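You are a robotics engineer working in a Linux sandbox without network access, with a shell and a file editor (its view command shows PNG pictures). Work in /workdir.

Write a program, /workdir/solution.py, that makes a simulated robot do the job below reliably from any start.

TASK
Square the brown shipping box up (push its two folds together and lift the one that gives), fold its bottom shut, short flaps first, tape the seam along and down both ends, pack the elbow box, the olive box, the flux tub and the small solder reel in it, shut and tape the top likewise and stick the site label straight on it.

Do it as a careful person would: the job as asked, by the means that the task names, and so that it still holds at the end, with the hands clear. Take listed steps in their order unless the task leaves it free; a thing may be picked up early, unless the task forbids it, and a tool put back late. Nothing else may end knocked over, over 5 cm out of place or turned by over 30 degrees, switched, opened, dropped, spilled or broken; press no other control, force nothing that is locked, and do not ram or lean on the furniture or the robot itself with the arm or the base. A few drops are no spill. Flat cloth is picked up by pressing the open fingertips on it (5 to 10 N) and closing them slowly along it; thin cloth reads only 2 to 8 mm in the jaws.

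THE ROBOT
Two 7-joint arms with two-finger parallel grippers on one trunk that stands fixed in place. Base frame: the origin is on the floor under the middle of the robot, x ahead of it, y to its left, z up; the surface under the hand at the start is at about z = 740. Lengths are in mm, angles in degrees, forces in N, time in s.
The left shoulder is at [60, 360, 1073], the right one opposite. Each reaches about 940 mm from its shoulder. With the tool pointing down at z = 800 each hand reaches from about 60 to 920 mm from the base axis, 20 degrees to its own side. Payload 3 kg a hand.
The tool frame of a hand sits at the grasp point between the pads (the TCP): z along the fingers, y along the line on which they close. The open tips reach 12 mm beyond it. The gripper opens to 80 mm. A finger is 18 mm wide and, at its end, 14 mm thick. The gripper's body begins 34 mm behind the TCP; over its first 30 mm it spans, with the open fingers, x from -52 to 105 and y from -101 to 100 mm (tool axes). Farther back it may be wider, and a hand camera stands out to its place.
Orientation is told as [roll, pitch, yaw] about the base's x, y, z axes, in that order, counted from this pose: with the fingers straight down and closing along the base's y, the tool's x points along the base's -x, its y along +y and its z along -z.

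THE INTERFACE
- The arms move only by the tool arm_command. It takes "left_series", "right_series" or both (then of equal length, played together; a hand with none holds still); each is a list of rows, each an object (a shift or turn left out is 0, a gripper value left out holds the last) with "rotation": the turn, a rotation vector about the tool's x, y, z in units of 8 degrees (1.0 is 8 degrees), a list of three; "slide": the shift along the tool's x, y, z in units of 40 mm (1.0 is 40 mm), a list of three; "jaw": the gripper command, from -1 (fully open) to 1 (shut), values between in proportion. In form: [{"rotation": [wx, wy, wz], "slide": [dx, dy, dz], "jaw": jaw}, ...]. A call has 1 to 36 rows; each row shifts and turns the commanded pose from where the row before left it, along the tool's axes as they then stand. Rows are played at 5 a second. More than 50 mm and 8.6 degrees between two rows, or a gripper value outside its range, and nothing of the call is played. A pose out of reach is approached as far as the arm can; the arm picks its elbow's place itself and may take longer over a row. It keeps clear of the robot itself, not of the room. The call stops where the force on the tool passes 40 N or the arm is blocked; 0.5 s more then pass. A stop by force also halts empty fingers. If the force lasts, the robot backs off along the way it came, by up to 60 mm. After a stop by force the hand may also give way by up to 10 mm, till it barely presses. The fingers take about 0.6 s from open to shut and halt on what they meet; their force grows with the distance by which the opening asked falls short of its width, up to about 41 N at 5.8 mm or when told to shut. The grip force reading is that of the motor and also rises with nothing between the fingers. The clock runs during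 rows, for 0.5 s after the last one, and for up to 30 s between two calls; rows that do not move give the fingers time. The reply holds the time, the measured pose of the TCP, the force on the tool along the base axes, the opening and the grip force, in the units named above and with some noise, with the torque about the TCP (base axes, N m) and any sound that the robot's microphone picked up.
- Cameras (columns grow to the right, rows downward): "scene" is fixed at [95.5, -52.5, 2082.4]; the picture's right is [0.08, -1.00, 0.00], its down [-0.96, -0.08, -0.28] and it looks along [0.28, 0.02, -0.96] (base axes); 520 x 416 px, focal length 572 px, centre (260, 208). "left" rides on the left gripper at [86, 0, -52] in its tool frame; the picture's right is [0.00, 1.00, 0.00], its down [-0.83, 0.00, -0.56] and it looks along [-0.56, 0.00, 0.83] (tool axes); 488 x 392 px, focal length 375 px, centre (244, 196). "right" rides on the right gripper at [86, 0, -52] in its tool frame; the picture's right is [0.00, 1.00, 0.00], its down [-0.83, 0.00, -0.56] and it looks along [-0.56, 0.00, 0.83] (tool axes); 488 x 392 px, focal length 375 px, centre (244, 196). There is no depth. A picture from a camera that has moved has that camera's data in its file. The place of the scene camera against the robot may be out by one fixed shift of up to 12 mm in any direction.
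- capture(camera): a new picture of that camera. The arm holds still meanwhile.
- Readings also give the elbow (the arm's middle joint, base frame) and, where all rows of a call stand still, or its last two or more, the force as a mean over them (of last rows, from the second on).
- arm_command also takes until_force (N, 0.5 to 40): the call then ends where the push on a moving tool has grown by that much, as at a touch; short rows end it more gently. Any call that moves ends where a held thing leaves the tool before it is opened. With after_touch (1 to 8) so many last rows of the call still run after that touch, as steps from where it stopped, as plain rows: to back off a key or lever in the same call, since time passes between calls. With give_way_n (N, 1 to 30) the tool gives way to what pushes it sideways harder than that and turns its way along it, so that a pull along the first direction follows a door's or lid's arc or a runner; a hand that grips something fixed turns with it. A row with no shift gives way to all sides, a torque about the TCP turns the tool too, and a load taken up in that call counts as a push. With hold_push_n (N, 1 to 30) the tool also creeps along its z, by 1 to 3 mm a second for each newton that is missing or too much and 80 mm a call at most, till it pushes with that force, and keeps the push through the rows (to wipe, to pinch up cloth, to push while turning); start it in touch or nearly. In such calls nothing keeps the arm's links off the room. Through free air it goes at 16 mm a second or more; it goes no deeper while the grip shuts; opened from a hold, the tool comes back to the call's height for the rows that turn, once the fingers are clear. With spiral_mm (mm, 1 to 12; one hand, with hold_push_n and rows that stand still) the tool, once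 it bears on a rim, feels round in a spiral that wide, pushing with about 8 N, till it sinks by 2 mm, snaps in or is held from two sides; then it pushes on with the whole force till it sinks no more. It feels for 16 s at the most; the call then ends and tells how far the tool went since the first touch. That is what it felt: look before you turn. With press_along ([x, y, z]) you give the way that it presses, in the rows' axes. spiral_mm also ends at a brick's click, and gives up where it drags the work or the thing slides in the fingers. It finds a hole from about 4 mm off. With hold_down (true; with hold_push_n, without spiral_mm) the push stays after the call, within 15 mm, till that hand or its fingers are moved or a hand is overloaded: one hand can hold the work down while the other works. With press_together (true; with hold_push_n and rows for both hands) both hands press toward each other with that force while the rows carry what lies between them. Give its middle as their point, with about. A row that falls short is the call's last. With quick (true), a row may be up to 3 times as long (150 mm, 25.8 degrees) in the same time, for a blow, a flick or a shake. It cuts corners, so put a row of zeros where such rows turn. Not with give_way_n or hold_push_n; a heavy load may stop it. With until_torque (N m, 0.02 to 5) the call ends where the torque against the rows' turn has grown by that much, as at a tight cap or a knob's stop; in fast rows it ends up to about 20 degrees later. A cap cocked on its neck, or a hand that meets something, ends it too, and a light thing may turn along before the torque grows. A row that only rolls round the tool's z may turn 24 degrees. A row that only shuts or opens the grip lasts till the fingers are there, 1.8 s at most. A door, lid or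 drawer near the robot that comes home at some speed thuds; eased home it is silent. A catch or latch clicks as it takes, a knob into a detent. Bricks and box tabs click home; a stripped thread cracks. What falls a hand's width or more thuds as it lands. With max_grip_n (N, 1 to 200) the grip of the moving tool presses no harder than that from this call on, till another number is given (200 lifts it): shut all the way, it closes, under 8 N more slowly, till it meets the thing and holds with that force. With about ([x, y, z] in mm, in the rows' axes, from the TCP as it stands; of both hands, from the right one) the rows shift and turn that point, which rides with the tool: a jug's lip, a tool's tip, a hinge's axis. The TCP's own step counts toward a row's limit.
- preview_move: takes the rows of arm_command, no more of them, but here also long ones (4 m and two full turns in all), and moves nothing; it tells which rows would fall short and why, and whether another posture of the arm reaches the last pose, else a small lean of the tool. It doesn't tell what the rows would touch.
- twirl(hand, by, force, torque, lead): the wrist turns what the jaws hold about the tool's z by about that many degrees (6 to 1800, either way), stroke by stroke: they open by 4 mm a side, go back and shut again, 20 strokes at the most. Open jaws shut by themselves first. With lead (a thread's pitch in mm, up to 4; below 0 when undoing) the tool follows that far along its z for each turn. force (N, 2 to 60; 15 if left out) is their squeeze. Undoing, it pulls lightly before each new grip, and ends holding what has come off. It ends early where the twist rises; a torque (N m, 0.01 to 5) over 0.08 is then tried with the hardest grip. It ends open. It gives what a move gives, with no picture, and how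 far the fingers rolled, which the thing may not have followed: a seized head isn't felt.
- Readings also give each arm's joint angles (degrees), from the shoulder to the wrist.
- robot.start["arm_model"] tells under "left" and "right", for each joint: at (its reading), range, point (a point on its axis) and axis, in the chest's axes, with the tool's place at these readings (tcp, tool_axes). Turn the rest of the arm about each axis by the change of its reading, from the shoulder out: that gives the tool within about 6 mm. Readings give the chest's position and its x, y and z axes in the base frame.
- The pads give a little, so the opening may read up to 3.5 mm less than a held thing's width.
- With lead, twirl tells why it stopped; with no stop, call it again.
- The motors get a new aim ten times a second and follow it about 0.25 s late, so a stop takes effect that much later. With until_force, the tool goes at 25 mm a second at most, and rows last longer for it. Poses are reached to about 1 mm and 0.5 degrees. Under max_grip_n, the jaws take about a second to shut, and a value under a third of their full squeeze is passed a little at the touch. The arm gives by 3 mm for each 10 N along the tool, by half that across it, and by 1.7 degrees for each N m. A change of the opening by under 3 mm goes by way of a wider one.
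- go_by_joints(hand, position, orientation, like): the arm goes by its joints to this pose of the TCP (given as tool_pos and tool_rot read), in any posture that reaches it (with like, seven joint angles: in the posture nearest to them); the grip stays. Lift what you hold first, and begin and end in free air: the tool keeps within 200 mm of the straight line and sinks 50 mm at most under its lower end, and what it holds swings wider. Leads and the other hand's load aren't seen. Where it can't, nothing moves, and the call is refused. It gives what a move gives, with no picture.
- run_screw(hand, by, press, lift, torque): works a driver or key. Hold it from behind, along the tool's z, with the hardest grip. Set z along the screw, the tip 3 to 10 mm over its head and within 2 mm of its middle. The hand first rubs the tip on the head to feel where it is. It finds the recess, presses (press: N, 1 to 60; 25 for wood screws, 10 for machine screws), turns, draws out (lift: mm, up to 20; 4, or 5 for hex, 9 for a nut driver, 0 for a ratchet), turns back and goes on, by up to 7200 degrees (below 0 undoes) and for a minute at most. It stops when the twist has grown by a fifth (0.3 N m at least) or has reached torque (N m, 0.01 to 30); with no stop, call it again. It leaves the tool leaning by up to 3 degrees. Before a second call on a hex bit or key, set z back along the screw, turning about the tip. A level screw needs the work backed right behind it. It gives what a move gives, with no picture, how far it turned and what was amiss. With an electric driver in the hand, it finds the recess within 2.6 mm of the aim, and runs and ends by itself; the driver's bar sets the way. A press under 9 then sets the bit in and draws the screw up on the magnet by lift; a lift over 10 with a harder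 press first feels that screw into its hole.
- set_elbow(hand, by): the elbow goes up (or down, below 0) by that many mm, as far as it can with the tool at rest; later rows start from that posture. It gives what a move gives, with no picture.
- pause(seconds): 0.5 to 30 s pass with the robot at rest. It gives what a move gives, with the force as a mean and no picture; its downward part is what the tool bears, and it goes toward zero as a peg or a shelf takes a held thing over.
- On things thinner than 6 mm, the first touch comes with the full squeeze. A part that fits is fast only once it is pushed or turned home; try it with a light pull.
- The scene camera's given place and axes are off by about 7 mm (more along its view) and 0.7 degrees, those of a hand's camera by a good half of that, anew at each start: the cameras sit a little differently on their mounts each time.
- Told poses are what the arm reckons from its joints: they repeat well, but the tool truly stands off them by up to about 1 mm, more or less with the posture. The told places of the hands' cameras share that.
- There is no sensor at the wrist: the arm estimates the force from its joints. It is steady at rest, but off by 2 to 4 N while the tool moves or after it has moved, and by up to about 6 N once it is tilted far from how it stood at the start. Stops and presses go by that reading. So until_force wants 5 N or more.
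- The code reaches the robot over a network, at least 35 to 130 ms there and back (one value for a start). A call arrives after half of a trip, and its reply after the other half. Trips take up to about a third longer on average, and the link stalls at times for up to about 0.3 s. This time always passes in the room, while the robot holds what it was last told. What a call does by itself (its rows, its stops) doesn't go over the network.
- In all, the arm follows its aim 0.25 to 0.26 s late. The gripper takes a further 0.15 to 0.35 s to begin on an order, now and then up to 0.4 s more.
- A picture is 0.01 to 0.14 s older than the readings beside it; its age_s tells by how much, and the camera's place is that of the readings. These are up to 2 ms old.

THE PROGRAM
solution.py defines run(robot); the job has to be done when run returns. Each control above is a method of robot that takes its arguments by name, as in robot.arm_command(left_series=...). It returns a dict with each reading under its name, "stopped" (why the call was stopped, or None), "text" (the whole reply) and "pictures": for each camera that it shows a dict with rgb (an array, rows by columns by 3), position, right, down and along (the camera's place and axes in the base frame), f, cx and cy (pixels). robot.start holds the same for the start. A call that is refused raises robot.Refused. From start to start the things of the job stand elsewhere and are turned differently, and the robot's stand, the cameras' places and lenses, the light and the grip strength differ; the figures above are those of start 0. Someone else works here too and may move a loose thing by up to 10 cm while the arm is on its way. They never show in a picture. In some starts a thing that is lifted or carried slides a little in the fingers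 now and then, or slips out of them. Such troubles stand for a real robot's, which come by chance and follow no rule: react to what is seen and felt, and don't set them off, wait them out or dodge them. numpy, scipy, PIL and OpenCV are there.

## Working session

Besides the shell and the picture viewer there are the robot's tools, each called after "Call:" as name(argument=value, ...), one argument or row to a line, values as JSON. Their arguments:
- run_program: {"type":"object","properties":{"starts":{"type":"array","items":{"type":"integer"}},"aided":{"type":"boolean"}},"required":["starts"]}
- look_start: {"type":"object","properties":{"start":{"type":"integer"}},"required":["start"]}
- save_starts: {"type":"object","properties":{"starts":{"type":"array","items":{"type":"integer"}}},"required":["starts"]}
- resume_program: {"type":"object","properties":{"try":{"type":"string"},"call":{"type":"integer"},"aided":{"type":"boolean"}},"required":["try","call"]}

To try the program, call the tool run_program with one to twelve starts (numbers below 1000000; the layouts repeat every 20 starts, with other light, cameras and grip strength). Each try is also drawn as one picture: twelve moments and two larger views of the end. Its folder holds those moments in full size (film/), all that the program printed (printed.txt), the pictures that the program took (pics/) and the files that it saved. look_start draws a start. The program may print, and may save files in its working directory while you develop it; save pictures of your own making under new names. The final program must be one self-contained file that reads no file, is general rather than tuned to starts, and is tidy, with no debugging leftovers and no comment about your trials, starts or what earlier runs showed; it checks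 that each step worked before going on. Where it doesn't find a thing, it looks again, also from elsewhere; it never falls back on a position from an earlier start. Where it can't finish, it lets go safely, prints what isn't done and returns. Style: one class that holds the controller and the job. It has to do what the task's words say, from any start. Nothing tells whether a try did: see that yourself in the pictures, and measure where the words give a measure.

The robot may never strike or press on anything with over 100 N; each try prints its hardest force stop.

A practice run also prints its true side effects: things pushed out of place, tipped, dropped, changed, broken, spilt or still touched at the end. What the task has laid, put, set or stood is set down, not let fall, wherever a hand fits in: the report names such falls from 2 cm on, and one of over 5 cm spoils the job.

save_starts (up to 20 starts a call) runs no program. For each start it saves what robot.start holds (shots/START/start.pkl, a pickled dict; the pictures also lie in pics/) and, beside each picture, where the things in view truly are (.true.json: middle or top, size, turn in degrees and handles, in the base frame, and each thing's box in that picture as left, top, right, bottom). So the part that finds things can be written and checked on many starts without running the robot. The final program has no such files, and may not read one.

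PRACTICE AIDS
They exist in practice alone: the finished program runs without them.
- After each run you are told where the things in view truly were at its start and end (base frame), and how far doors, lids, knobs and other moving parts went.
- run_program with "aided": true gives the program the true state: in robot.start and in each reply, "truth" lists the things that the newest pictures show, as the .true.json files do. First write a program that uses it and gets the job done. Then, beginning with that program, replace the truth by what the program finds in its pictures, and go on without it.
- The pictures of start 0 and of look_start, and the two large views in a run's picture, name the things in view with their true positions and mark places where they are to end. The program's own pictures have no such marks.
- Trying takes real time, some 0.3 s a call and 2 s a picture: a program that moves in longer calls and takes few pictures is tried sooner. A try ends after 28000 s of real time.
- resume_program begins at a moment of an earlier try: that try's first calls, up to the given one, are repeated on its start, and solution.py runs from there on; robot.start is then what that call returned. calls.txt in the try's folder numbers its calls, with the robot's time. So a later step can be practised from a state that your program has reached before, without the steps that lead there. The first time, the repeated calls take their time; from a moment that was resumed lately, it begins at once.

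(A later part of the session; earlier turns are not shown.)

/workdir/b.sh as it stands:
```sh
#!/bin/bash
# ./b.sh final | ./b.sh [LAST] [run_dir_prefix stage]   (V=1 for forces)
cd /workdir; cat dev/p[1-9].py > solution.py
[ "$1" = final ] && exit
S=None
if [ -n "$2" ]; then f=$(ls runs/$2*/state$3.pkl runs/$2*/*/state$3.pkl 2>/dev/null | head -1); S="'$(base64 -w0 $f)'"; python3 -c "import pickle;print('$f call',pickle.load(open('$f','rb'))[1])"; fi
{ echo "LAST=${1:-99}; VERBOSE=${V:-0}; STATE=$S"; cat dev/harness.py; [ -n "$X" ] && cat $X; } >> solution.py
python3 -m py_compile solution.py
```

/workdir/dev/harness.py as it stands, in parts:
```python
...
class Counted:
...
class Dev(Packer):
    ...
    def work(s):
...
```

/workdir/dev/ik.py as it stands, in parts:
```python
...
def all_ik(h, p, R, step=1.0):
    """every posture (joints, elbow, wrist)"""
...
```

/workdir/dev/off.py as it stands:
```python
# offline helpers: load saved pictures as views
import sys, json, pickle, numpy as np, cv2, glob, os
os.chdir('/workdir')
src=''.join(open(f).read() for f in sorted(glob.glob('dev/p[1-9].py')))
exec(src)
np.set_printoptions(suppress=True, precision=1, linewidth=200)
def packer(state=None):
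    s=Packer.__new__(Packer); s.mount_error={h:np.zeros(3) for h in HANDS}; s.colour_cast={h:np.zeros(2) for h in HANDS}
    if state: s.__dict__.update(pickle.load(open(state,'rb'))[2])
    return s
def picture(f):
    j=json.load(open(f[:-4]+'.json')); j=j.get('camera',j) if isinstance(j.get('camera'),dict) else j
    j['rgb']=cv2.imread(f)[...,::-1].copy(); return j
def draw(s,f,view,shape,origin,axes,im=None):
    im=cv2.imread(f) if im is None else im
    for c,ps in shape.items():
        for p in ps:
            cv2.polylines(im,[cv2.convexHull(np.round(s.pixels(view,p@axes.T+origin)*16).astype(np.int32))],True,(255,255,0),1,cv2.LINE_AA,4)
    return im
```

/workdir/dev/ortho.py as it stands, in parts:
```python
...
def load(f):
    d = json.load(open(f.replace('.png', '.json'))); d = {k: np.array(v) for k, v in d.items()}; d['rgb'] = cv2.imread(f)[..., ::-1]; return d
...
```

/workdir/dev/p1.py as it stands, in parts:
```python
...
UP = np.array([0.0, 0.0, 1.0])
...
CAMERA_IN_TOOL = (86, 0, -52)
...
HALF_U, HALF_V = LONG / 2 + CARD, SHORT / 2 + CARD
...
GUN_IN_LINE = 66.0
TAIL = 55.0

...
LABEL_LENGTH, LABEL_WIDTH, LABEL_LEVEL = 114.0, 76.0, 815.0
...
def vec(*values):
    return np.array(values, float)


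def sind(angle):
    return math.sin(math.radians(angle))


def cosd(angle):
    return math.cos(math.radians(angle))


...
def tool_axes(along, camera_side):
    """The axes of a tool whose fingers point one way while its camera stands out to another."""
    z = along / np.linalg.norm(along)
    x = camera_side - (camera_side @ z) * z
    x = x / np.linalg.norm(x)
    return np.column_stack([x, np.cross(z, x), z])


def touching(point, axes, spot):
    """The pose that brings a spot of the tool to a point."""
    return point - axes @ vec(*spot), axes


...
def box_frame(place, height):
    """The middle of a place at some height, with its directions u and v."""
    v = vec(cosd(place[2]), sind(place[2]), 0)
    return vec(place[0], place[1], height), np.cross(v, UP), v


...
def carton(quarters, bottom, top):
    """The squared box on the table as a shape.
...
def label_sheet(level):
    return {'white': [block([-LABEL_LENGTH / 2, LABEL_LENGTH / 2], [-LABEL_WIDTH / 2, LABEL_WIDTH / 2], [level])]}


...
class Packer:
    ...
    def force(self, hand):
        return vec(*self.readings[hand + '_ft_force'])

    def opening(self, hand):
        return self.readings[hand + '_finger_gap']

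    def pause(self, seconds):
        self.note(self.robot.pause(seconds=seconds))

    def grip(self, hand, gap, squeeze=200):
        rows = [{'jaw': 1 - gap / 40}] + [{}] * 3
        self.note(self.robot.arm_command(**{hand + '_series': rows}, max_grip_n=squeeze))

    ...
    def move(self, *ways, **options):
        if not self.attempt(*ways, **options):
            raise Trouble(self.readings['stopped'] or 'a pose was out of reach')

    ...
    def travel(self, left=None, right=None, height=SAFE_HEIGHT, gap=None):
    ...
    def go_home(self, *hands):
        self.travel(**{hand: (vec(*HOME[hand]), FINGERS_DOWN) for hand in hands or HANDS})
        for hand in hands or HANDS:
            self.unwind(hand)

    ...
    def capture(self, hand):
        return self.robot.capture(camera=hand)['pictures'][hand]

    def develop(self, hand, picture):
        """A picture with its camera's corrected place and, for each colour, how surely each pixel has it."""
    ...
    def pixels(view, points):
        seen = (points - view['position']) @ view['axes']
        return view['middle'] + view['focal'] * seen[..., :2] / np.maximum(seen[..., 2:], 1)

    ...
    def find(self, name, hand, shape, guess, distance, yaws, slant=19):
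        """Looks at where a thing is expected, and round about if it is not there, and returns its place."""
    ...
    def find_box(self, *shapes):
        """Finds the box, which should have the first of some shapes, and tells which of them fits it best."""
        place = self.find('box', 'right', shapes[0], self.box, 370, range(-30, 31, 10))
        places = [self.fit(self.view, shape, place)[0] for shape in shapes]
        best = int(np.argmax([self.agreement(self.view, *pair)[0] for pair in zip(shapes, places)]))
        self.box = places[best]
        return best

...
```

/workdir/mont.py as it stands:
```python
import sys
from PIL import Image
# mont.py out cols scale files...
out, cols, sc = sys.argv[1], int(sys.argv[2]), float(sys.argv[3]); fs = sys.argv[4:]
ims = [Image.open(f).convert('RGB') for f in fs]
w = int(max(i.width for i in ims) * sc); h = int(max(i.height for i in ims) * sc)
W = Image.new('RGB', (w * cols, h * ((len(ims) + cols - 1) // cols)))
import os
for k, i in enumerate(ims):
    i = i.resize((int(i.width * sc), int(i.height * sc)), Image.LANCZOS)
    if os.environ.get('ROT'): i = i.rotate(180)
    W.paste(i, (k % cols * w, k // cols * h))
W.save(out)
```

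```bash
cd /workdir && cat > dev/t1.py <<'E'
exec(open('/workdir/dev/off.py').read())
for st,top,fs in (('runs/052_start9/state8.pkl',930.5,('runs/052_start9/pics/116_left.png','runs/052_start9/pics/118_right.png')),('runs/059_start9/state19.pkl',848,sorted(glob.glob('runs/059_start9/pics/*.png'))[-2:])):
  s=packer(st); print(s.box)
  for f in fs:
    h='left' if 'left' in f else 'right'; side=-1 if h=='left' else 1
    v=s.develop(h,picture(f)); m,u,vv=box_frame(s.box,top)
    def samp(P):
        p=np.round(s.pixels(v,P)).astype(int); return v['colours']['tape'][p[:,1].clip(0,391),p[:,0].clip(0,487)]
    hs=np.arange(0,110,4); print(h,'wall',' '.join('%d:%d'%(a,9*b) for a,b in zip(hs,samp(m+side*u*HALF_U-np.outer(hs,UP)))))
    us=np.arange(120,-121,-12); print(h,'top',' '.join('%d:%d'%(a,9*b) for a,b in zip(us,samp(m+side*np.outer(us,u)))))
    vs=np.arange(-60,61,6); print(h,'across wall',' '.join('%d:%d'%(a,9*b) for a,b in zip(vs,samp(m+side*u*HALF_U-25*UP+np.outer(vs,vv)))))
    print(h,'across top',' '.join('%d:%d'%(a,9*b) for a,b in zip(vs,samp(m+side*u*60+np.outer(vs,vv)))))
E
python3 dev/t1.py
```

```text
[ 491.7 -158.6    2.9]
left wall 0:-9 4:-1 8:9 12:9 16:9 20:9 24:9 28:9 32:9 36:9 40:9 44:9 48:9 52:9 56:9 60:9 64:0 68:-9 72:-9 76:-9 80:-9 84:-9 88:-9 92:-9 96:-9 100:-9 104:-9 108:-9
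left top 120:-9 108:-9 96:-9 84:-9 72:-9 60:-9 48:-4 36:0 24:5 12:9 0:9 -12:9 -24:9 -36:9 -48:9 -60:9 -72:9 -84:9 -96:9 -108:9 -120:-9
left across wall -60:-9 -54:-9 -48:-9 -42:-9 -36:-9 -30:-9 -24:9 -18:9 -12:9 -6:9 0:9 6:9 12:9 18:9 24:-9 30:-9 36:-9 42:-9 48:-9 54:-9 60:-9
left across top -60:-9 -54:-9 -48:-9 -42:-9 -36:-9 -30:-9 -24:6 -18:2 -12:-3 -6:-9 0:-9 6:-9 12:-9 18:-9 24:-9 30:-9 36:-9 42:-9 48:-9 54:-9 60:-9
right wall 0:-3 4:9 8:9 12:9 16:9 20:9 24:9 28:9 32:9 36:9 40:9 44:9 48:9 52:9 56:9 60:9 64:9 68:-9 72:-7 76:-9 80:-9 84:-9 88:-9 92:-9 96:-9 100:-9 104:-9 108:-9
right top 120:9 108:9 96:9 84:9 72:9 60:9 48:9 36:9 24:9 12:9 0:9 -12:9 -24:9 -36:9 -48:9 -60:9 -72:9 -84:9 -96:9 -108:9 -120:-9
right across wall -60:-9 -54:-9 -48:-9 -42:-9 -36:-9 -30:-9 -24:5 -18:9 -12:9 -6:9 0:9 6:9 12:9 18:9 24:9 30:-9 36:-9 42:-9 48:-9 54:-9 60:-9
right across top -60:-9 -54:-9 -48:-9 -42:-9 -36:-9 -30:-9 -24:2 -18:9 -12:9 -6:9 0:9 6:9 12:9 18:9 24:-9 30:-9 36:-9 42:-9 48:-9 54:-9 60:-9
[ 488.1 -162.    -1.9]
left wall 0:-9 4:-9 8:9 12:9 16:9 20:9 24:9 28:9 32:9 36:9 40:9 44:9 48:9 52:9 56:9 60:9 64:9 68:9 72:9 76:9 80:9 84:9 88:9 92:9 96:9 100:9 104:9 108:9
left top 120:-9 108:-9 96:-2 84:4 72:9 60:9 48:9 36:9 24:9 12:9 0:9 -12:9 -24:9 -36:9 -48:9 -60:9 -72:9 -84:9 -96:9 -108:9 -120:9
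left across wall -60:-9 -54:-9 -48:-9 -42:-9 -36:-9 -30:-9 -24:-9 -18:9 -12:9 -6:9 0:9 6:9 12:9 18:9 24:9 30:-9 36:-9 42:-9 48:-9 54:-9 60:-9
left across top -60:-9 -54:-9 -48:-9 -42:-9 -36:-9 -30:-9 -24:-9 -18:9 -12:9 -6:9 0:9 6:9 12:9 18:8 24:1 30:-9 36:-9 42:-9 48:-9 54:-9 60:-9
right wall 0:9 4:9 8:9 12:9 16:9 20:9 24:9 28:9 32:9 36:9 40:9 44:9 48:9 52:9 56:9 60:9 64:9 68:9 72:9 76:9 80:9 84:9 88:9 92:9 96:9 100:9 104:9 108:9
right top 120:9 108:9 96:9 84:9 72:9 60:9 48:9 36:9 24:9 12:9 0:9 -12:9 -24:9 -36:9 -48:9 -60:9 -72:9 -84:9 -96:9 -108:9 -120:-9
right across wall -60:-9 -54:-8 -48:-9 -42:-2 -36:-5 -30:-8 -24:-6 -18:9 -12:9 -6:9 0:9 6:9 12:9 18:9 24:9 30:-8 36:-9 42:-8 48:-8 54:-9 60:-9
right across top -60:-9 -54:-9 -48:-9 -42:-9 -36:-9 -30:-9 -24:-9 -18:9 -12:9 -6:9 0:9 6:9 12:9 18:9 24:0 30:-9 36:-9 42:-9 48:-9 54:-9 60:-9
```

```bash
cd /workdir && sed -i 's/^TAIL = 55.0/TAIL = 48.0/' dev/p1.py && cat > dev/x.py <<'E'
class D2(Dev):
    def on_label(s, alpha, back=0, up=0, depth=17):
        m, u, v = box_frame(s.label, LABEL_LEVEL + 1 + up)
        return touching(m + v * (depth - LABEL_LENGTH / 2 - back), tool_axes(v * cosd(alpha) - UP * sind(alpha), SIDE * u), (0, 0, 12))
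    def side_view(s, point, d=260):
        ax = tool_axes(vec(0, sind(50), -cosd(50)), vec(0, -1, 0) * cosd(50) - UP * sind(50))
        s.travel(right=touching(point + vec(0, -d, 70), ax, CAMERA_IN_TOOL), gap=80); s.capture('right')
    def steps(s): return [('x', s.exp)] * 20
    def exp(s):
        s.go_home()
        s.find_box(carton(0, (90, 90), (90, 90)))
        s.go_home('right')
        s.label = s.find('label', 'left', label_sheet(LABEL_LEVEL), s.label, 330, range(-40, 41, 10), 12)
        s.travel(left=s.on_label(35, 50, 30), gap=30)
        s.capture('left')
        s.move([s.on_label(35, 25, 0), s.on_label(35)], step=8)
        s.capture('left'); s.capture('scene')
        s.grip('left', 0)
        print(s.opening('left'), s.force('left'), s.readings['left_joint angles'])
        s.capture('left'); s.capture('scene')
        for b, u in ((0, 10), (5, 30), (15, 60), (30, 110)):
            s.move([s.on_label(35, b, u)], step=5); print(s.force('left'))
            s.capture('left'); s.capture('scene')
SIDE = -1
def run(robot):
    D2(Counted(robot)).work()
E
X=dev/x.py V=0 ./b.sh 99 059 19
```

```text
runs/059_start9/state19.pkl call 245
```

Call:
resume_program(
  try="059_start9",
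  call=245,
  aided=true,
)

```text
start 9: the program ran to its end; ended at 696 s after 27 calls; force stops 0; side effects: order label is still touched; picture: runs/061_start9/film.png
truly, at the start (base frame, mm): brown shipping box middle [445.0, -85.0, 742.0], turned -90.0 degrees; elbow box middle [450.0, 225.0, 764.0], turned -90.0 degrees; brown shipping box inside top [400.0, -85.0, 828.0], turned -90.0 degrees; olive box middle [360.0, 128.0, 760.0], turned -90.0 degrees; flux tub middle [450.0, 125.0, 764.0], turned -90.0 degrees; small solder reel middle [360.0, 230.0, 759.0], turned -90.0 degrees; site label middle [589.0, 140.0, 815.0], turned -90.0 degrees; brown shipping box front top flap middle [539.0, -85.0, 742.0], turned to 0.0 degrees (shut 90.0, open 0.0); brown shipping box back top flap middle [539.0, -255.0, 752.0], turned to 0.0 degrees (shut 90.0, open 0.0); brown shipping box left top flap middle [535.0, -50.0, 749.0], turned to 0.0 degrees (shut 90.0, open 0.0); shipping box leaflet middle [815.0, -170.0, 873.0], turned -90.0 degrees; brown shipping box back wall middle [445.0, -255.0, 752.0], turned to 178.0 degrees (shut 90.0, open 0.0); brown shipping box left wall middle [445.0, -50.0, 749.0], turned to 2.0 degrees (shut 90.0, open 0.0); brown shipping box front bottom flap middle [351.0, -85.0, 742.0], turned to 0.0 degrees (shut 90.0, open 0.0); brown shipping box left bottom flap middle [355.0, -50.0, 749.0], turned to 0.0 degrees (shut 90.0, open 0.0); brown shipping box back bottom flap middle [351.0, -255.0, 752.0], turned to 0.0 degrees (shut 90.0, open 0.0)
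truly, at the end (base frame, mm): brown shipping box middle [575.0, -162.0, 792.0], turned -92.0 degrees; site label middle [546.0, 140.0, 896.0], turned -90.0 degrees; label feeder middle [614.0, 140.0, 777.0], turned -90.0 degrees; order tray middle [405.0, 180.0, 746.0], turned -90.0 degrees; brown shipping box left wall middle [492.0, -40.0, 792.0], turned to 87.8 degrees (shut 90.0, open 0.0); brown shipping box front top flap middle [532.0, -160.0, 843.0], turned to 90.1 degrees (shut 90.0, open 0.0); brown shipping box back top flap middle [445.0, -164.0, 843.0], turned to 90.2 degrees (shut 90.0, open 0.0); brown shipping box back wall middle [402.0, -162.0, 792.0], turned to 92.2 degrees (shut 90.0, open 0.0); brown shipping box front bottom flap middle [532.0, -160.0, 742.0], turned to 90.0 degrees (shut 90.0, open 0.0); red tape gun middle [465.0, -487.0, 769.0], turned 1.0 degrees; brown shipping box right top flap middle [485.0, -241.0, 839.0], turned to 90.2 degrees (shut 90.0, open 0.0); brown shipping box right wall middle [485.0, -284.0, 792.0], turned to 87.8 degrees (shut 90.0, open 0.0); shipping box leaflet middle [815.0, -170.0, 873.0], turned -90.0 degrees
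truly, parts that move: brown shipping box front top flap turns from 90 (shut) to 0 (open) degrees: 0 at the start, 0 to 90.1 on the way, 90.1 at the end; brown shipping box back top flap turns from 90 (shut) to 0 (open) degrees: 0 at the start, 0 to 90.3 on the way, 90.2 at the end; brown shipping box left top flap turns from 90 (shut) to 0 (open) degrees: 0 at the start, 0 to 90.1 on the way, 90 at the end; brown shipping box back wall turns from 90 (shut) to 0 (open) degrees: 178 at the start, 92.2 to 178 on the way, 92.2 at the end; brown shipping box left wall turns from 90 (shut) to 0 (open) degrees: 2 at the start, 2 to 87.8 on the way, 87.8 at the end; brown shipping box front bottom flap turns from 90 (shut) to 0 (open) degrees: 0 at the start, 0 to 90 on the way, 90 at the end; brown shipping box left bottom flap turns from 90 (shut) to 0 (open) degrees: 0 at the start, 0 to 0 on the way, 0 at the end; brown shipping box back bottom flap turns from 90 (shut) to 0 (open) degrees: 0 at the start, 0 to 0 on the way, 0 at the end
== 19 x (call 245)
[247 swing:923] swing right [-141.   41.  134.  132.  -28.   80.    6.] [ -8. -26. -10. 133.  -5.  73. -16.]
[249] found box [ 487.7 -161.7   -1.2] true None None btf=90 bw=92 ftf=90 ltf=90 lw=88 rtf=90 rw=88
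[252] found label [589.7 142.2  -0. ] true None None 
0.4 [-1.2 -1.  19.3] [22.5, 20.1, 5.5, 138.2, -140.1, 39.2, 71.5]
[ 6.8  2.2 18.7]
[-3.6 -0.8 -0.9]
[-3.8  0.2 -0.9]
[-4.3 -1.5 -2.2]
```

```bash
cd /workdir && cat > crop.py <<'E'
import sys,cv2,numpy as np
out,cols,sc,box=sys.argv[1],int(sys.argv[2]),float(sys.argv[3]),[int(a) for a in sys.argv[4].split(',')]
ims=[cv2.resize(cv2.imread(f)[box[1]:box[3],box[0]:box[2]],None,fx=sc,fy=sc,interpolation=cv2.INTER_CUBIC) for f in sys.argv[5:]]
while len(ims)%cols: ims.append(ims[0]*0)
cv2.imwrite(out,np.vstack([np.hstack(ims[i:i+cols]) for i in range(0,len(ims),cols)]))
E
python3 crop.py v/a.png 3 2.5 100,170,280,310 runs/061_start9/pics/*scene.png; python3 mont.py v/b.png 4 0.7 $(ls runs/061_start9/pics/*left.png | tail -8)
```

```text
(no output)
```

View /workdir/v/a.png

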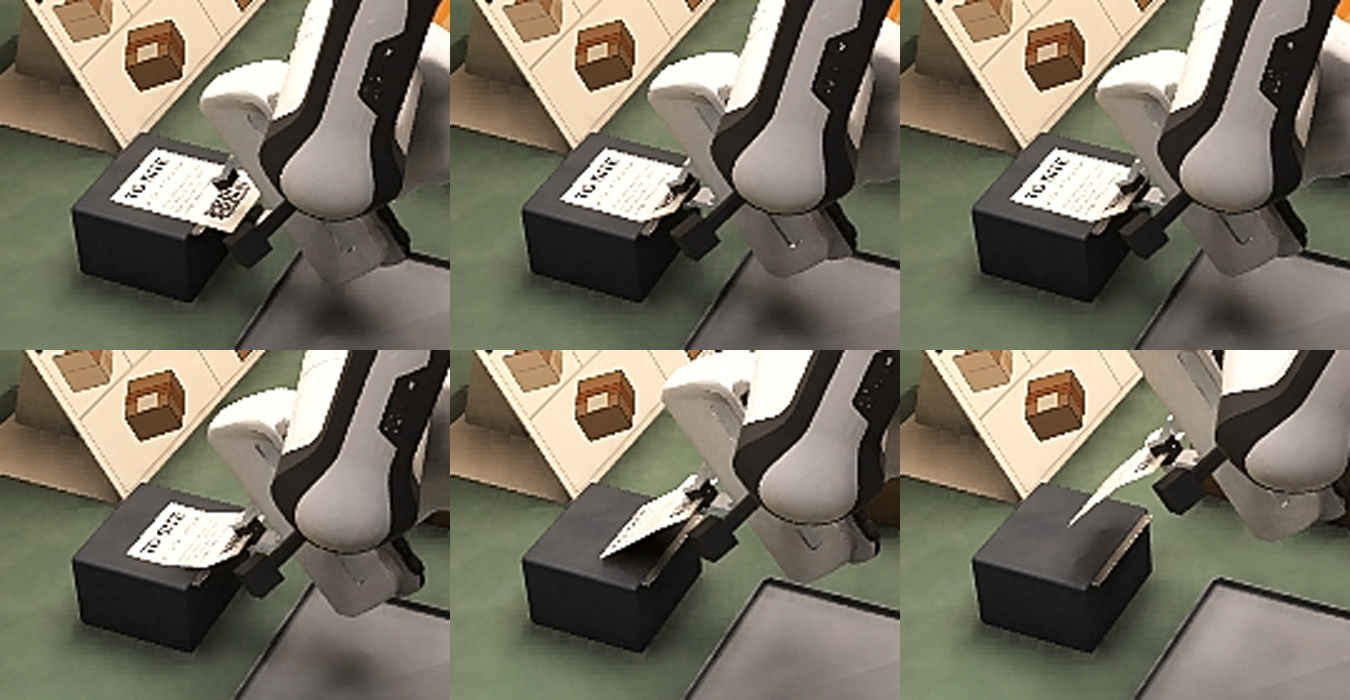

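View /workdir/v/b.png

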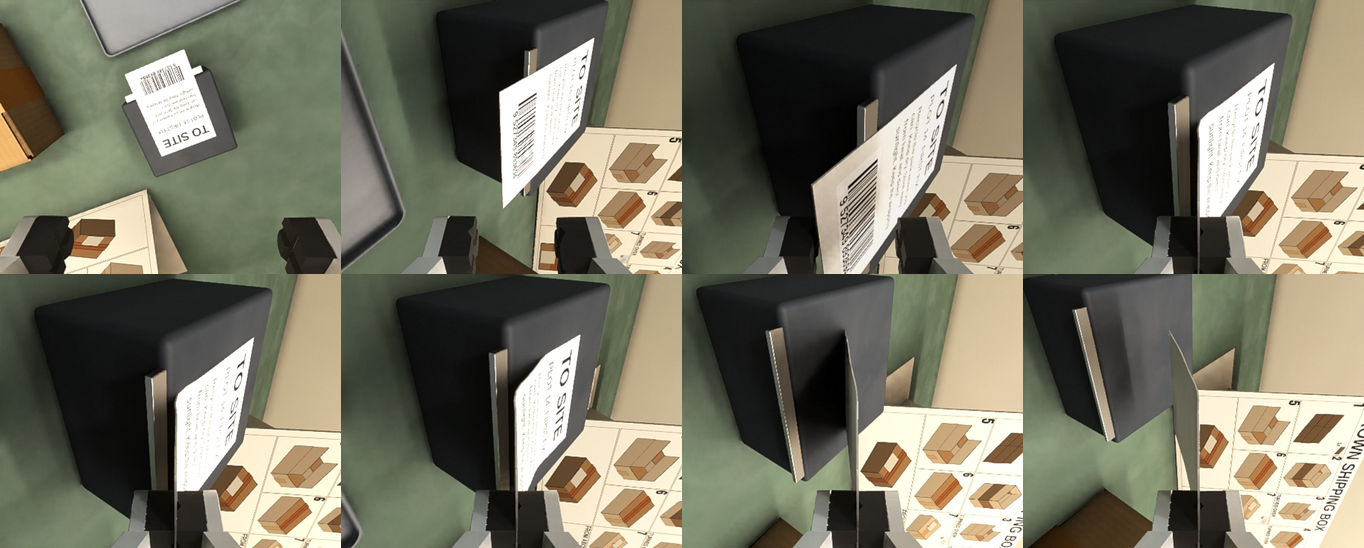

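```bash
cd /workdir
cat > dev/x.py <<'E'
class D2(Dev):
    def on_label(s, alpha, back=0, up=0, depth=17):
        m, u, v = box_frame(s.label, LABEL_LEVEL + up)
        return touching(m + v * (depth - LABEL_LENGTH / 2 - back), tool_axes(v * cosd(alpha) - UP * sind(alpha), -u), (0, 0, 12))
    def lay(s, phi, alpha, L=97, up=0, back=0):
        m, u, v = box_frame(s.box, 848 + up)
        return touching(m - v * 43 + u * (57 - L * cosd(phi) - back) + UP * L * sind(phi), tool_axes(u * cosd(alpha) - UP * sind(alpha), v), (0, 0, 12))
    def capture(s, h):
        p = super().capture(h); t = s.truth.get('site label')
        if t: print('     label', {k: v for k, v in t.items() if k in ('centre', 'yaw', 'size')})
        return p
    def steps(s): return [('x', s.exp)] * 20
    def exp(s):
        s.go_home()
        s.find_box(carton(0, (90, 90), (90, 90)))
        s.go_home('right')
        s.label = s.find('label', 'left', label_sheet(LABEL_LEVEL), s.label, 330, range(-40, 41, 10), 12)
        s.travel(left=s.on_label(35, 50, 30), gap=30)
        s.move([s.on_label(35, 25, 2), s.on_label(35, 0, 2), s.on_label(35, -2, 11)], step=8)
        print(s.force('left'))
        s.grip('left', 0)
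        print(s.opening('left'), s.force('left'))
        s.capture('left')
        for b, u in ((0, 18), (0, 30), (5, 60), (20, 110)):
            s.move([s.on_label(35, b, u)], step=5); print(s.force('left'))
        s.travel(left=s.lay(44, 35, up=25), height=950)
        print(s.robot.n, s.readings['left_joint angles'])
        s.capture('left')
        for phi, alpha, L in ((44, 35, 97), (36, 40, 96), (28, 45, 95), (20, 50, 95), (13, 54, 94), (8, 56, 93)):
            s.move([s.lay(phi, alpha, L)], step=4); print(phi, s.force('left'))
            s.capture('left')
        s.move([s.lay(8, 56, 93, 4, -4)], step=4, gap=12); s.pause(0.5); s.capture('left')
        for b, u in ((10, 8), (25, 15), (45, 40)):
            s.move([s.lay(8, 56, 93, u, b)], step=4); print(s.force('left')); s.capture('left')
        s.go_home(); s.capture('scene')
def run(robot):
    D2(Counted(robot)).work()
E
X=dev/x.py V=0 ./b.sh 99 059 19
```

```text
runs/059_start9/state19.pkl call 245
```

Call:
resume_program(
  try="059_start9",
  call=245,
  aided=true,
)

```text
start 9: the program ran to its end; ended at 728 s after 45 calls; force stops 0; side effects: none; picture: runs/062_start9/film.png
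truly, at the start (base frame, mm): brown shipping box middle [445.0, -85.0, 742.0], turned -90.0 degrees; elbow box middle [450.0, 225.0, 764.0], turned -90.0 degrees; brown shipping box inside top [400.0, -85.0, 828.0], turned -90.0 degrees; olive box middle [360.0, 128.0, 760.0], turned -90.0 degrees; flux tub middle [450.0, 125.0, 764.0], turned -90.0 degrees; small solder reel middle [360.0, 230.0, 759.0], turned -90.0 degrees; site label middle [589.0, 140.0, 815.0], turned -90.0 degrees; brown shipping box front top flap middle [539.0, -85.0, 742.0], turned to 0.0 degrees (shut 90.0, open 0.0); brown shipping box back top flap middle [539.0, -255.0, 752.0], turned to 0.0 degrees (shut 90.0, open 0.0); brown shipping box left top flap middle [535.0, -50.0, 749.0], turned to 0.0 degrees (shut 90.0, open 0.0); shipping box leaflet middle [815.0, -170.0, 873.0], turned -90.0 degrees; brown shipping box back wall middle [445.0, -255.0, 752.0], turned to 178.0 degrees (shut 90.0, open 0.0); brown shipping box left wall middle [445.0, -50.0, 749.0], turned to 2.0 degrees (shut 90.0, open 0.0); brown shipping box front bottom flap middle [351.0, -85.0, 742.0], turned to 0.0 degrees (shut 90.0, open 0.0); brown shipping box left bottom flap middle [355.0, -50.0, 749.0], turned to 0.0 degrees (shut 90.0, open 0.0); brown shipping box back bottom flap middle [351.0, -255.0, 752.0], turned to 0.0 degrees (shut 90.0, open 0.0)
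truly, at the end (base frame, mm): brown shipping box middle [576.0, -161.0, 792.0], turned -92.0 degrees; site label middle [443.0, -156.0, 845.0], turned 178.0 degrees; red tape gun middle [465.0, -487.0, 769.0], turned 1.0 degrees; brown shipping box right top flap middle [485.0, -240.0, 839.0], turned to 90.1 degrees (shut 90.0, open 0.0); brown shipping box right wall middle [485.0, -283.0, 792.0], turned to 87.8 degrees (shut 90.0, open 0.0); order tray middle [405.0, 180.0, 746.0], turned -90.0 degrees; label feeder middle [615.0, 140.0, 777.0], turned -90.0 degrees
truly, parts that move: brown shipping box front top flap turns from 90 (shut) to 0 (open) degrees: 0 at the start, 0 to 90.1 on the way, 90 at the end; brown shipping box back top flap turns from 90 (shut) to 0 (open) degrees: 0 at the start, 0 to 90.2 on the way, 90.2 at the end; brown shipping box left top flap turns from 90 (shut) to 0 (open) degrees: 0 at the start, 0 to 90 on the way, 89.9 at the end; brown shipping box back wall turns from 90 (shut) to 0 (open) degrees: 178 at the start, 92.2 to 178 on the way, 92.2 at the end; brown shipping box left wall turns from 90 (shut) to 0 (open) degrees: 2 at the start, 2 to 87.8 on the way, 87.8 at the end; brown shipping box front bottom flap turns from 90 (shut) to 0 (open) degrees: 0 at the start, 0 to 0 on the way, 0 at the end; brown shipping box left bottom flap turns from 90 (shut) to 0 (open) degrees: 0 at the start, 0 to 0 on the way, 0 at the end; brown shipping box back bottom flap turns from 90 (shut) to 0 (open) degrees: 0 at the start, 0 to 0 on the way, 0 at the end
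bel {'centre': [592.0, 140.0, 826.0], 'size': [76.0, 114.0, 0.0], 'yaw': -90.0}
[-2.4 -0.3 -0.9]
[-3.1 -2.1 -1.4]
[-3.2 -0.6 -1.1]
[-3.7 -0.6 -1.1]
261 [-5.3, 50.1, 50.9, 99.8, -143.9, -21.6, -9.2]
     label {'centre': [443.0, -173.0, 911.0], 'size': [76.0, 114.0, 0.0], 'yaw': 178.0}
44 [-2.2  0.1  1.4]
     label {'centre': [443.0, -174.0, 886.0], 'size': [76.0, 114.0, 0.0], 'yaw': 178.0}
36 [-3.9 -0.1  2.1]
     label {'centre': [443.0, -171.0, 880.0], 'size': [76.0, 114.0, 0.0], 'yaw': 178.0}
28 [-5.3 -0.3  1.3]
     label {'centre': [444.0, -169.0, 875.0], 'size': [76.0, 114.0, 0.0], 'yaw': 178.0}
[269 exp:976] LIMIT left [  15.    43.5   27.8   94.6 -146.8  -28.     3. ]
20 [-2.4 -0.1  1.4]
     label {'centre': [442.0, -165.0, 870.0], 'size': [76.0, 114.0, 0.0], 'yaw': 178.0}
13 [-4.1 -1.   2.5]
     label {'centre': [443.0, -166.0, 864.0], 'size': [76.0, 114.0, 0.0], 'yaw': 178.0}
[273 exp:976] LIMIT left [  24.1   43.4   18.9   91.3 -149.7  -30.4    9.9]
8 [-3.6 -1.7  2.5]
     label {'centre': [443.0, -164.0, 861.0], 'size': [76.0, 114.0, 0.0], 'yaw': 178.0}
     label {'centre': [443.0, -161.0, 862.0], 'size': [76.0, 114.0, 0.0], 'yaw': 178.0}
[-2.7 -1.4  1.7]
     label {'centre': [443.0, -159.0, 859.0], 'size': [76.0, 114.0, 0.0], 'yaw': 178.0}
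[-4.   0.6  1.1]
     label {'centre': [443.0, -156.0, 845.0], 'size': [76.0, 114.0, 0.0], 'yaw': 178.0}
[-2.3 -1.8  0. ]
     label {'centre': [443.0, -156.0, 845.0], 'size': [76.0, 114.0, 0.0], 'yaw': 178.0}
[284 travel:262] left hand out of reach, approached as far as the arm can: row 1 (row 1: joint 5, 6 at its end (1 is at the shoulder); short by 12.0 mm and 1.0 degrees)
[284 travel:262] LIMIT left [   8.6   35.1   34.8   98.  -163.6  -32.9   20.5]
[284 travel:262] [446 -74 941] [   9   35   35   98 -164  -33   20] [ 288  278 1292] [ 449 -501 1150] [ -8 -27 -10 133  -5  73 -16] [ -10 -365 1392]
[285 travel:268] left hand out of reach, approached as far as the arm can: row 1 (row 1: joint 5, 6 at its end (1 is at the shoulder); short by 35.0 mm and 1.0 degrees)
[285 travel:268] [445 -73 951] [   8   34   35   98 -163  -33   20] [ 284  280 1297] [ 449 -501 1150] [ -8 -27 -10 133  -5  73 -16] [ -10 -365 1392]
[286 swing:923] swing left [   8.   34.   35.   98. -163.  -33.   20.] [ 65. -44. -43. 135. -29.  82.  35.]
[289 swing:923] swing left [ 65. -44. -43. 135. -29.  81.  35.] [  4. -30.   4. 136.   2.  74.   7.]
     label {'centre': [443.0, -156.0, 845.0], 'size': [76.0, 114.0, 0.0], 'yaw': 178.0}
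```

```bash
cd /workdir && head -12 runs/062_start9/printed.txt | cut -c1-150; python3 - <<'E'
import cv2,glob,numpy as np
fs=sorted(glob.glob('/workdir/runs/062_start9/pics/*left.png'))[-11:]
ims=[cv2.resize(cv2.rotate(cv2.imread(f)[60:392,130:400],cv2.ROTATE_90_COUNTERCLOCKWISE),None,fx=1.1,fy=1.1) for f in fs]
sc=cv2.imread(sorted(glob.glob('/workdir/runs/062_start9/pics/*scene.png'))[-1])[130:250,195:342]
ims.append(cv2.resize(sc,ims[0].shape[1::-1],interpolation=cv2.INTER_CUBIC))
cv2.imwrite('/workdir/v/a.png',np.vstack([np.hstack(ims[i:i+4]) for i in (0,4,8)]))
E
```

```text
== 19 x (call 245)
[247 swing:923] swing right [-141.   41.  134.  132.  -28.   80.    6.] [ -8. -26. -10. 133.  -5.  73. -16.]
     label {'centre': [589.0, 140.0, 815.0], 'size': [76.0, 114.0, 0.0], 'yaw': -90.0}
[249] found box [ 488.6 -163.1   -1.9] true None None btf=90 bw=92 ftf=90 ltf=90 lw=88 rtf=90 rw=88
     label {'centre': [589.0, 140.0, 815.0], 'size': [76.0, 114.0, 0.0], 'yaw': -90.0}
[252] found label [589.7 142.4  -0.1] true None None 
[-3.1 -1.6 -1.8]
0.4 [-2.7 -0.2  3.2]
     label {'centre': [592.0, 140.0, 826.0], 'size': [76.0, 114.0, 0.0], 'yaw': -90.0}
[-2.4 -0.3 -0.9]
[-3.1 -2.1 -1.4]
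[-3.2 -0.6 -1.1]
```

View /workdir/v/a.png

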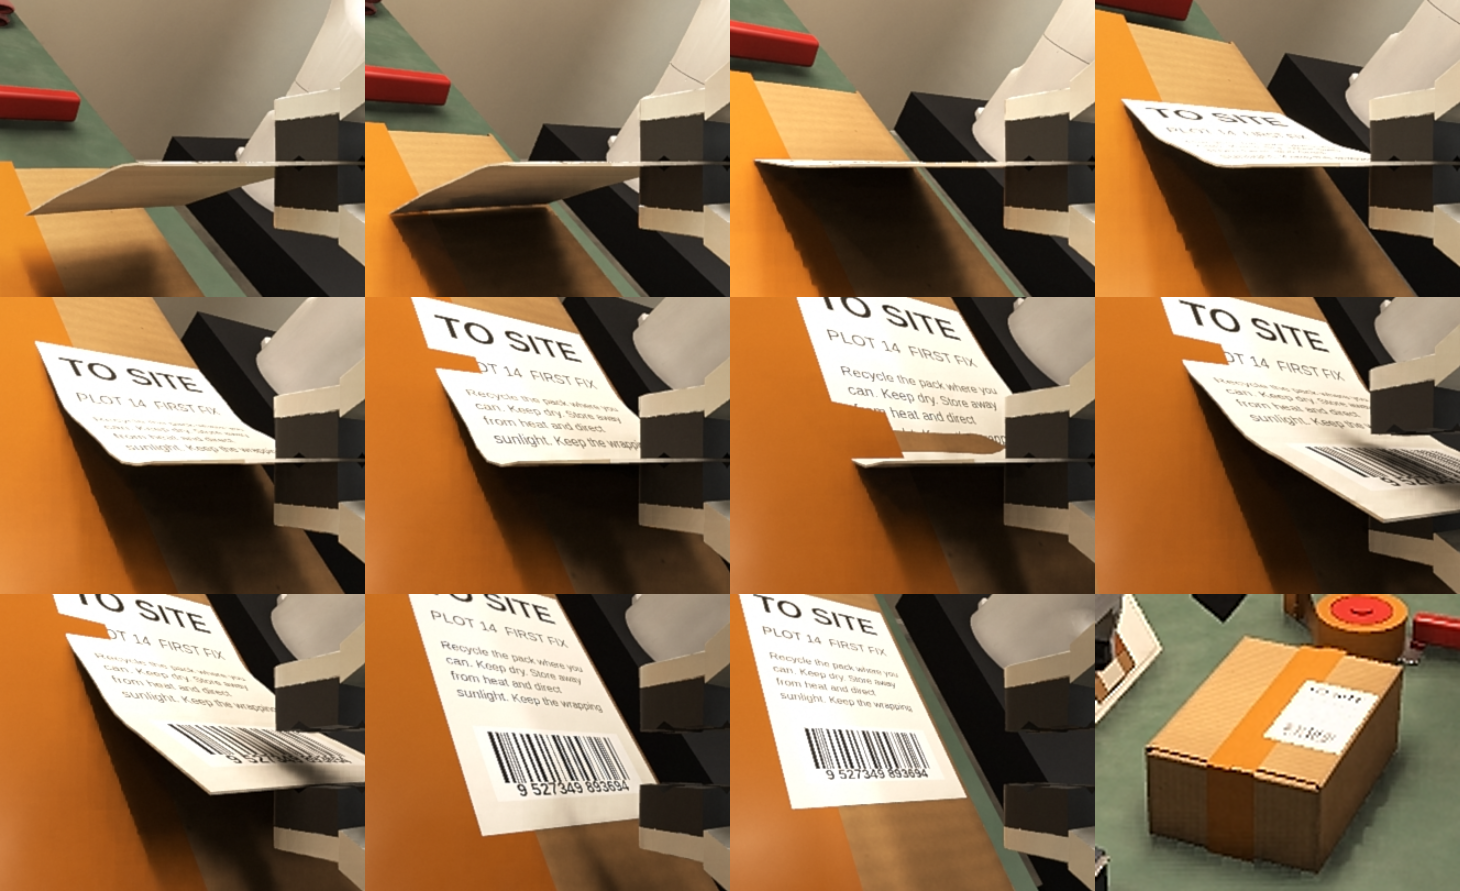

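```bash
cd /workdir
cat > dev/k12.py <<'E'
exec(open('/workdir/dev/off.py').read())
import math
A=vec
exec(open('/workdir/dev/ik.py').read())
def m(h,pose):
    o=all_ik(h,*pose,step=2); o=o[(o[:,9]>1100)&(abs(o[:,0])<120)]
    if not len(o): return '-'
    o=o[o[:,13].argmax()]; return '%d(%d,%d,%d,%d)'%(o[13],*o[3:7])
for i in (0,1,2,4,5,7,9,10,14,15,17,18):
    for c in ['scene','left','right']:
        for t in json.load(open(f'shots/{i}/pics/000_{c}.true.json'))['things']:
            if t['name']=='site label': L=vec(*t['centre'][:2],t['yaw']+90)
    mm,u,v=box_frame(L,820)
    print(i,L,*[h[0]+str(sd)+':'+m(h,touching(mm-v*40,tool_axes(v*cosd(35)-UP*sind(35),sd*u),(0,0,12))) for h,sd in (('left',-1),('right',1),('right',-1))])
for box in ((490,-160,0),(490,-200,0),(570,-180,0)):
  for h,d,cam in (('left',1,1),('right',1,-1),('right',-1,1),('right',1,1),('right',-1,-1)):
    mm,u,v=box_frame(box,845)
    print(box,h,d,cam,*[m(h,touching(mm-v*43+d*u*(57-L*cosd(phi))+UP*L*sind(phi),tool_axes(d*u*cosd(a)-UP*sind(a),cam*v),(0,0,12))) for phi,a,L in ((44,35,97),(8,56,93))])
E
python3 dev/k12.py
```

```text
0 [590.  61. -18.] l-1:10(135,-153,44,45) r1:60(108,-79,45,47) r-1:60(108,-79,45,-133)
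1 [762.  26.   6.] l-1:54(96,-107,29,43) r1:48(89,-114,15,49) r-1:48(89,-114,15,-131)
2 [675. 143.  10.] l-1:41(120,-122,24,71) r1:52(92,-108,27,41) r-1:52(92,-108,27,-139)
4 [760. 102. -19.] l-1:13(107,150,34,-175) r1:38(69,-75,48,25) r-1:38(69,-75,48,-155)
5 [597.  27.  21.] l-1:54(119,-83,38,53) r1:17(124,-146,38,49) r-1:17(124,-146,38,-131)
7 [638.  89.  28.] l-1:55(118,-77,33,51) r1:16(110,-147,34,33) r-1:16(110,-147,34,-147)
9 [589. 140.   0.] l-1:24(138,-139,41,67) r1:58(104,-97,41,45) r-1:58(104,-97,41,-135)
10 [669. 223.  16.] l-1:37(126,-126,29,71) r1:44(80,-101,24,31) r-1:44(80,-101,24,-149)
14 [599. 202. -11.] l-1:2(144,-161,47,27) r1:47(84,-70,47,33) r-1:47(84,-70,47,-147)
15 [615.  90. -29.] l-1:4(134,159,45,-193) r1:52(91,-69,59,41) r-1:52(91,-69,59,-139)
17 [589.  90.   0.] l-1:32(132,-131,34,71) r1:61(111,-97,29,53) r-1:61(111,-97,29,-127)
18 [671. 218.   4.] l-1:19(130,-144,40,55) r1:42(77,-80,30,27) r-1:42(77,-80,30,-153)
(490, -160, 0) left 1 1 33(121,-80,0,-89) 45(123,-63,13,-97)
(490, -160, 0) right 1 -1 53(120,-37,87,65) 46(127,-43,69,71)
(490, -160, 0) right -1 1 19(154,-52,29,-147) 22(151,-71,39,-129)
(490, -160, 0) right 1 1 56(117,-58,109,-99) 48(125,-62,89,-97)
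(490, -160, 0) right -1 -1 22(151,80,60,-55) 23(150,87,64,-51)
(490, -200, 0) left 1 1 32(115,-79,0,-87) 45(118,-56,12,-99)
(490, -200, 0) right 1 -1 48(125,-46,89,69) 42(131,-53,74,75)
(490, -200, 0) right -1 1 18(154,-48,35,-153) 21(152,-70,44,-135)
(490, -200, 0) right 1 1 50(123,-62,109,-99) 43(130,-67,91,-97)
(490, -200, 0) right -1 -1 23(150,84,80,-59) 23(150,85,68,-55)
(570, -180, 0) left 1 1 35(115,-26,2,-139) 47(112,-28,14,-127)
(570, -180, 0) right 1 -1 62(111,-36,83,55) 56(117,-44,69,63)
(570, -180, 0) right -1 1 31(142,-21,28,-169) 34(139,-53,35,-143)
(570, -180, 0) right 1 1 64(109,-55,98,-113) 58(115,-58,81,-109)
(570, -180, 0) right -1 -1 37(136,78,68,-53) 37(136,78,61,-49)
```

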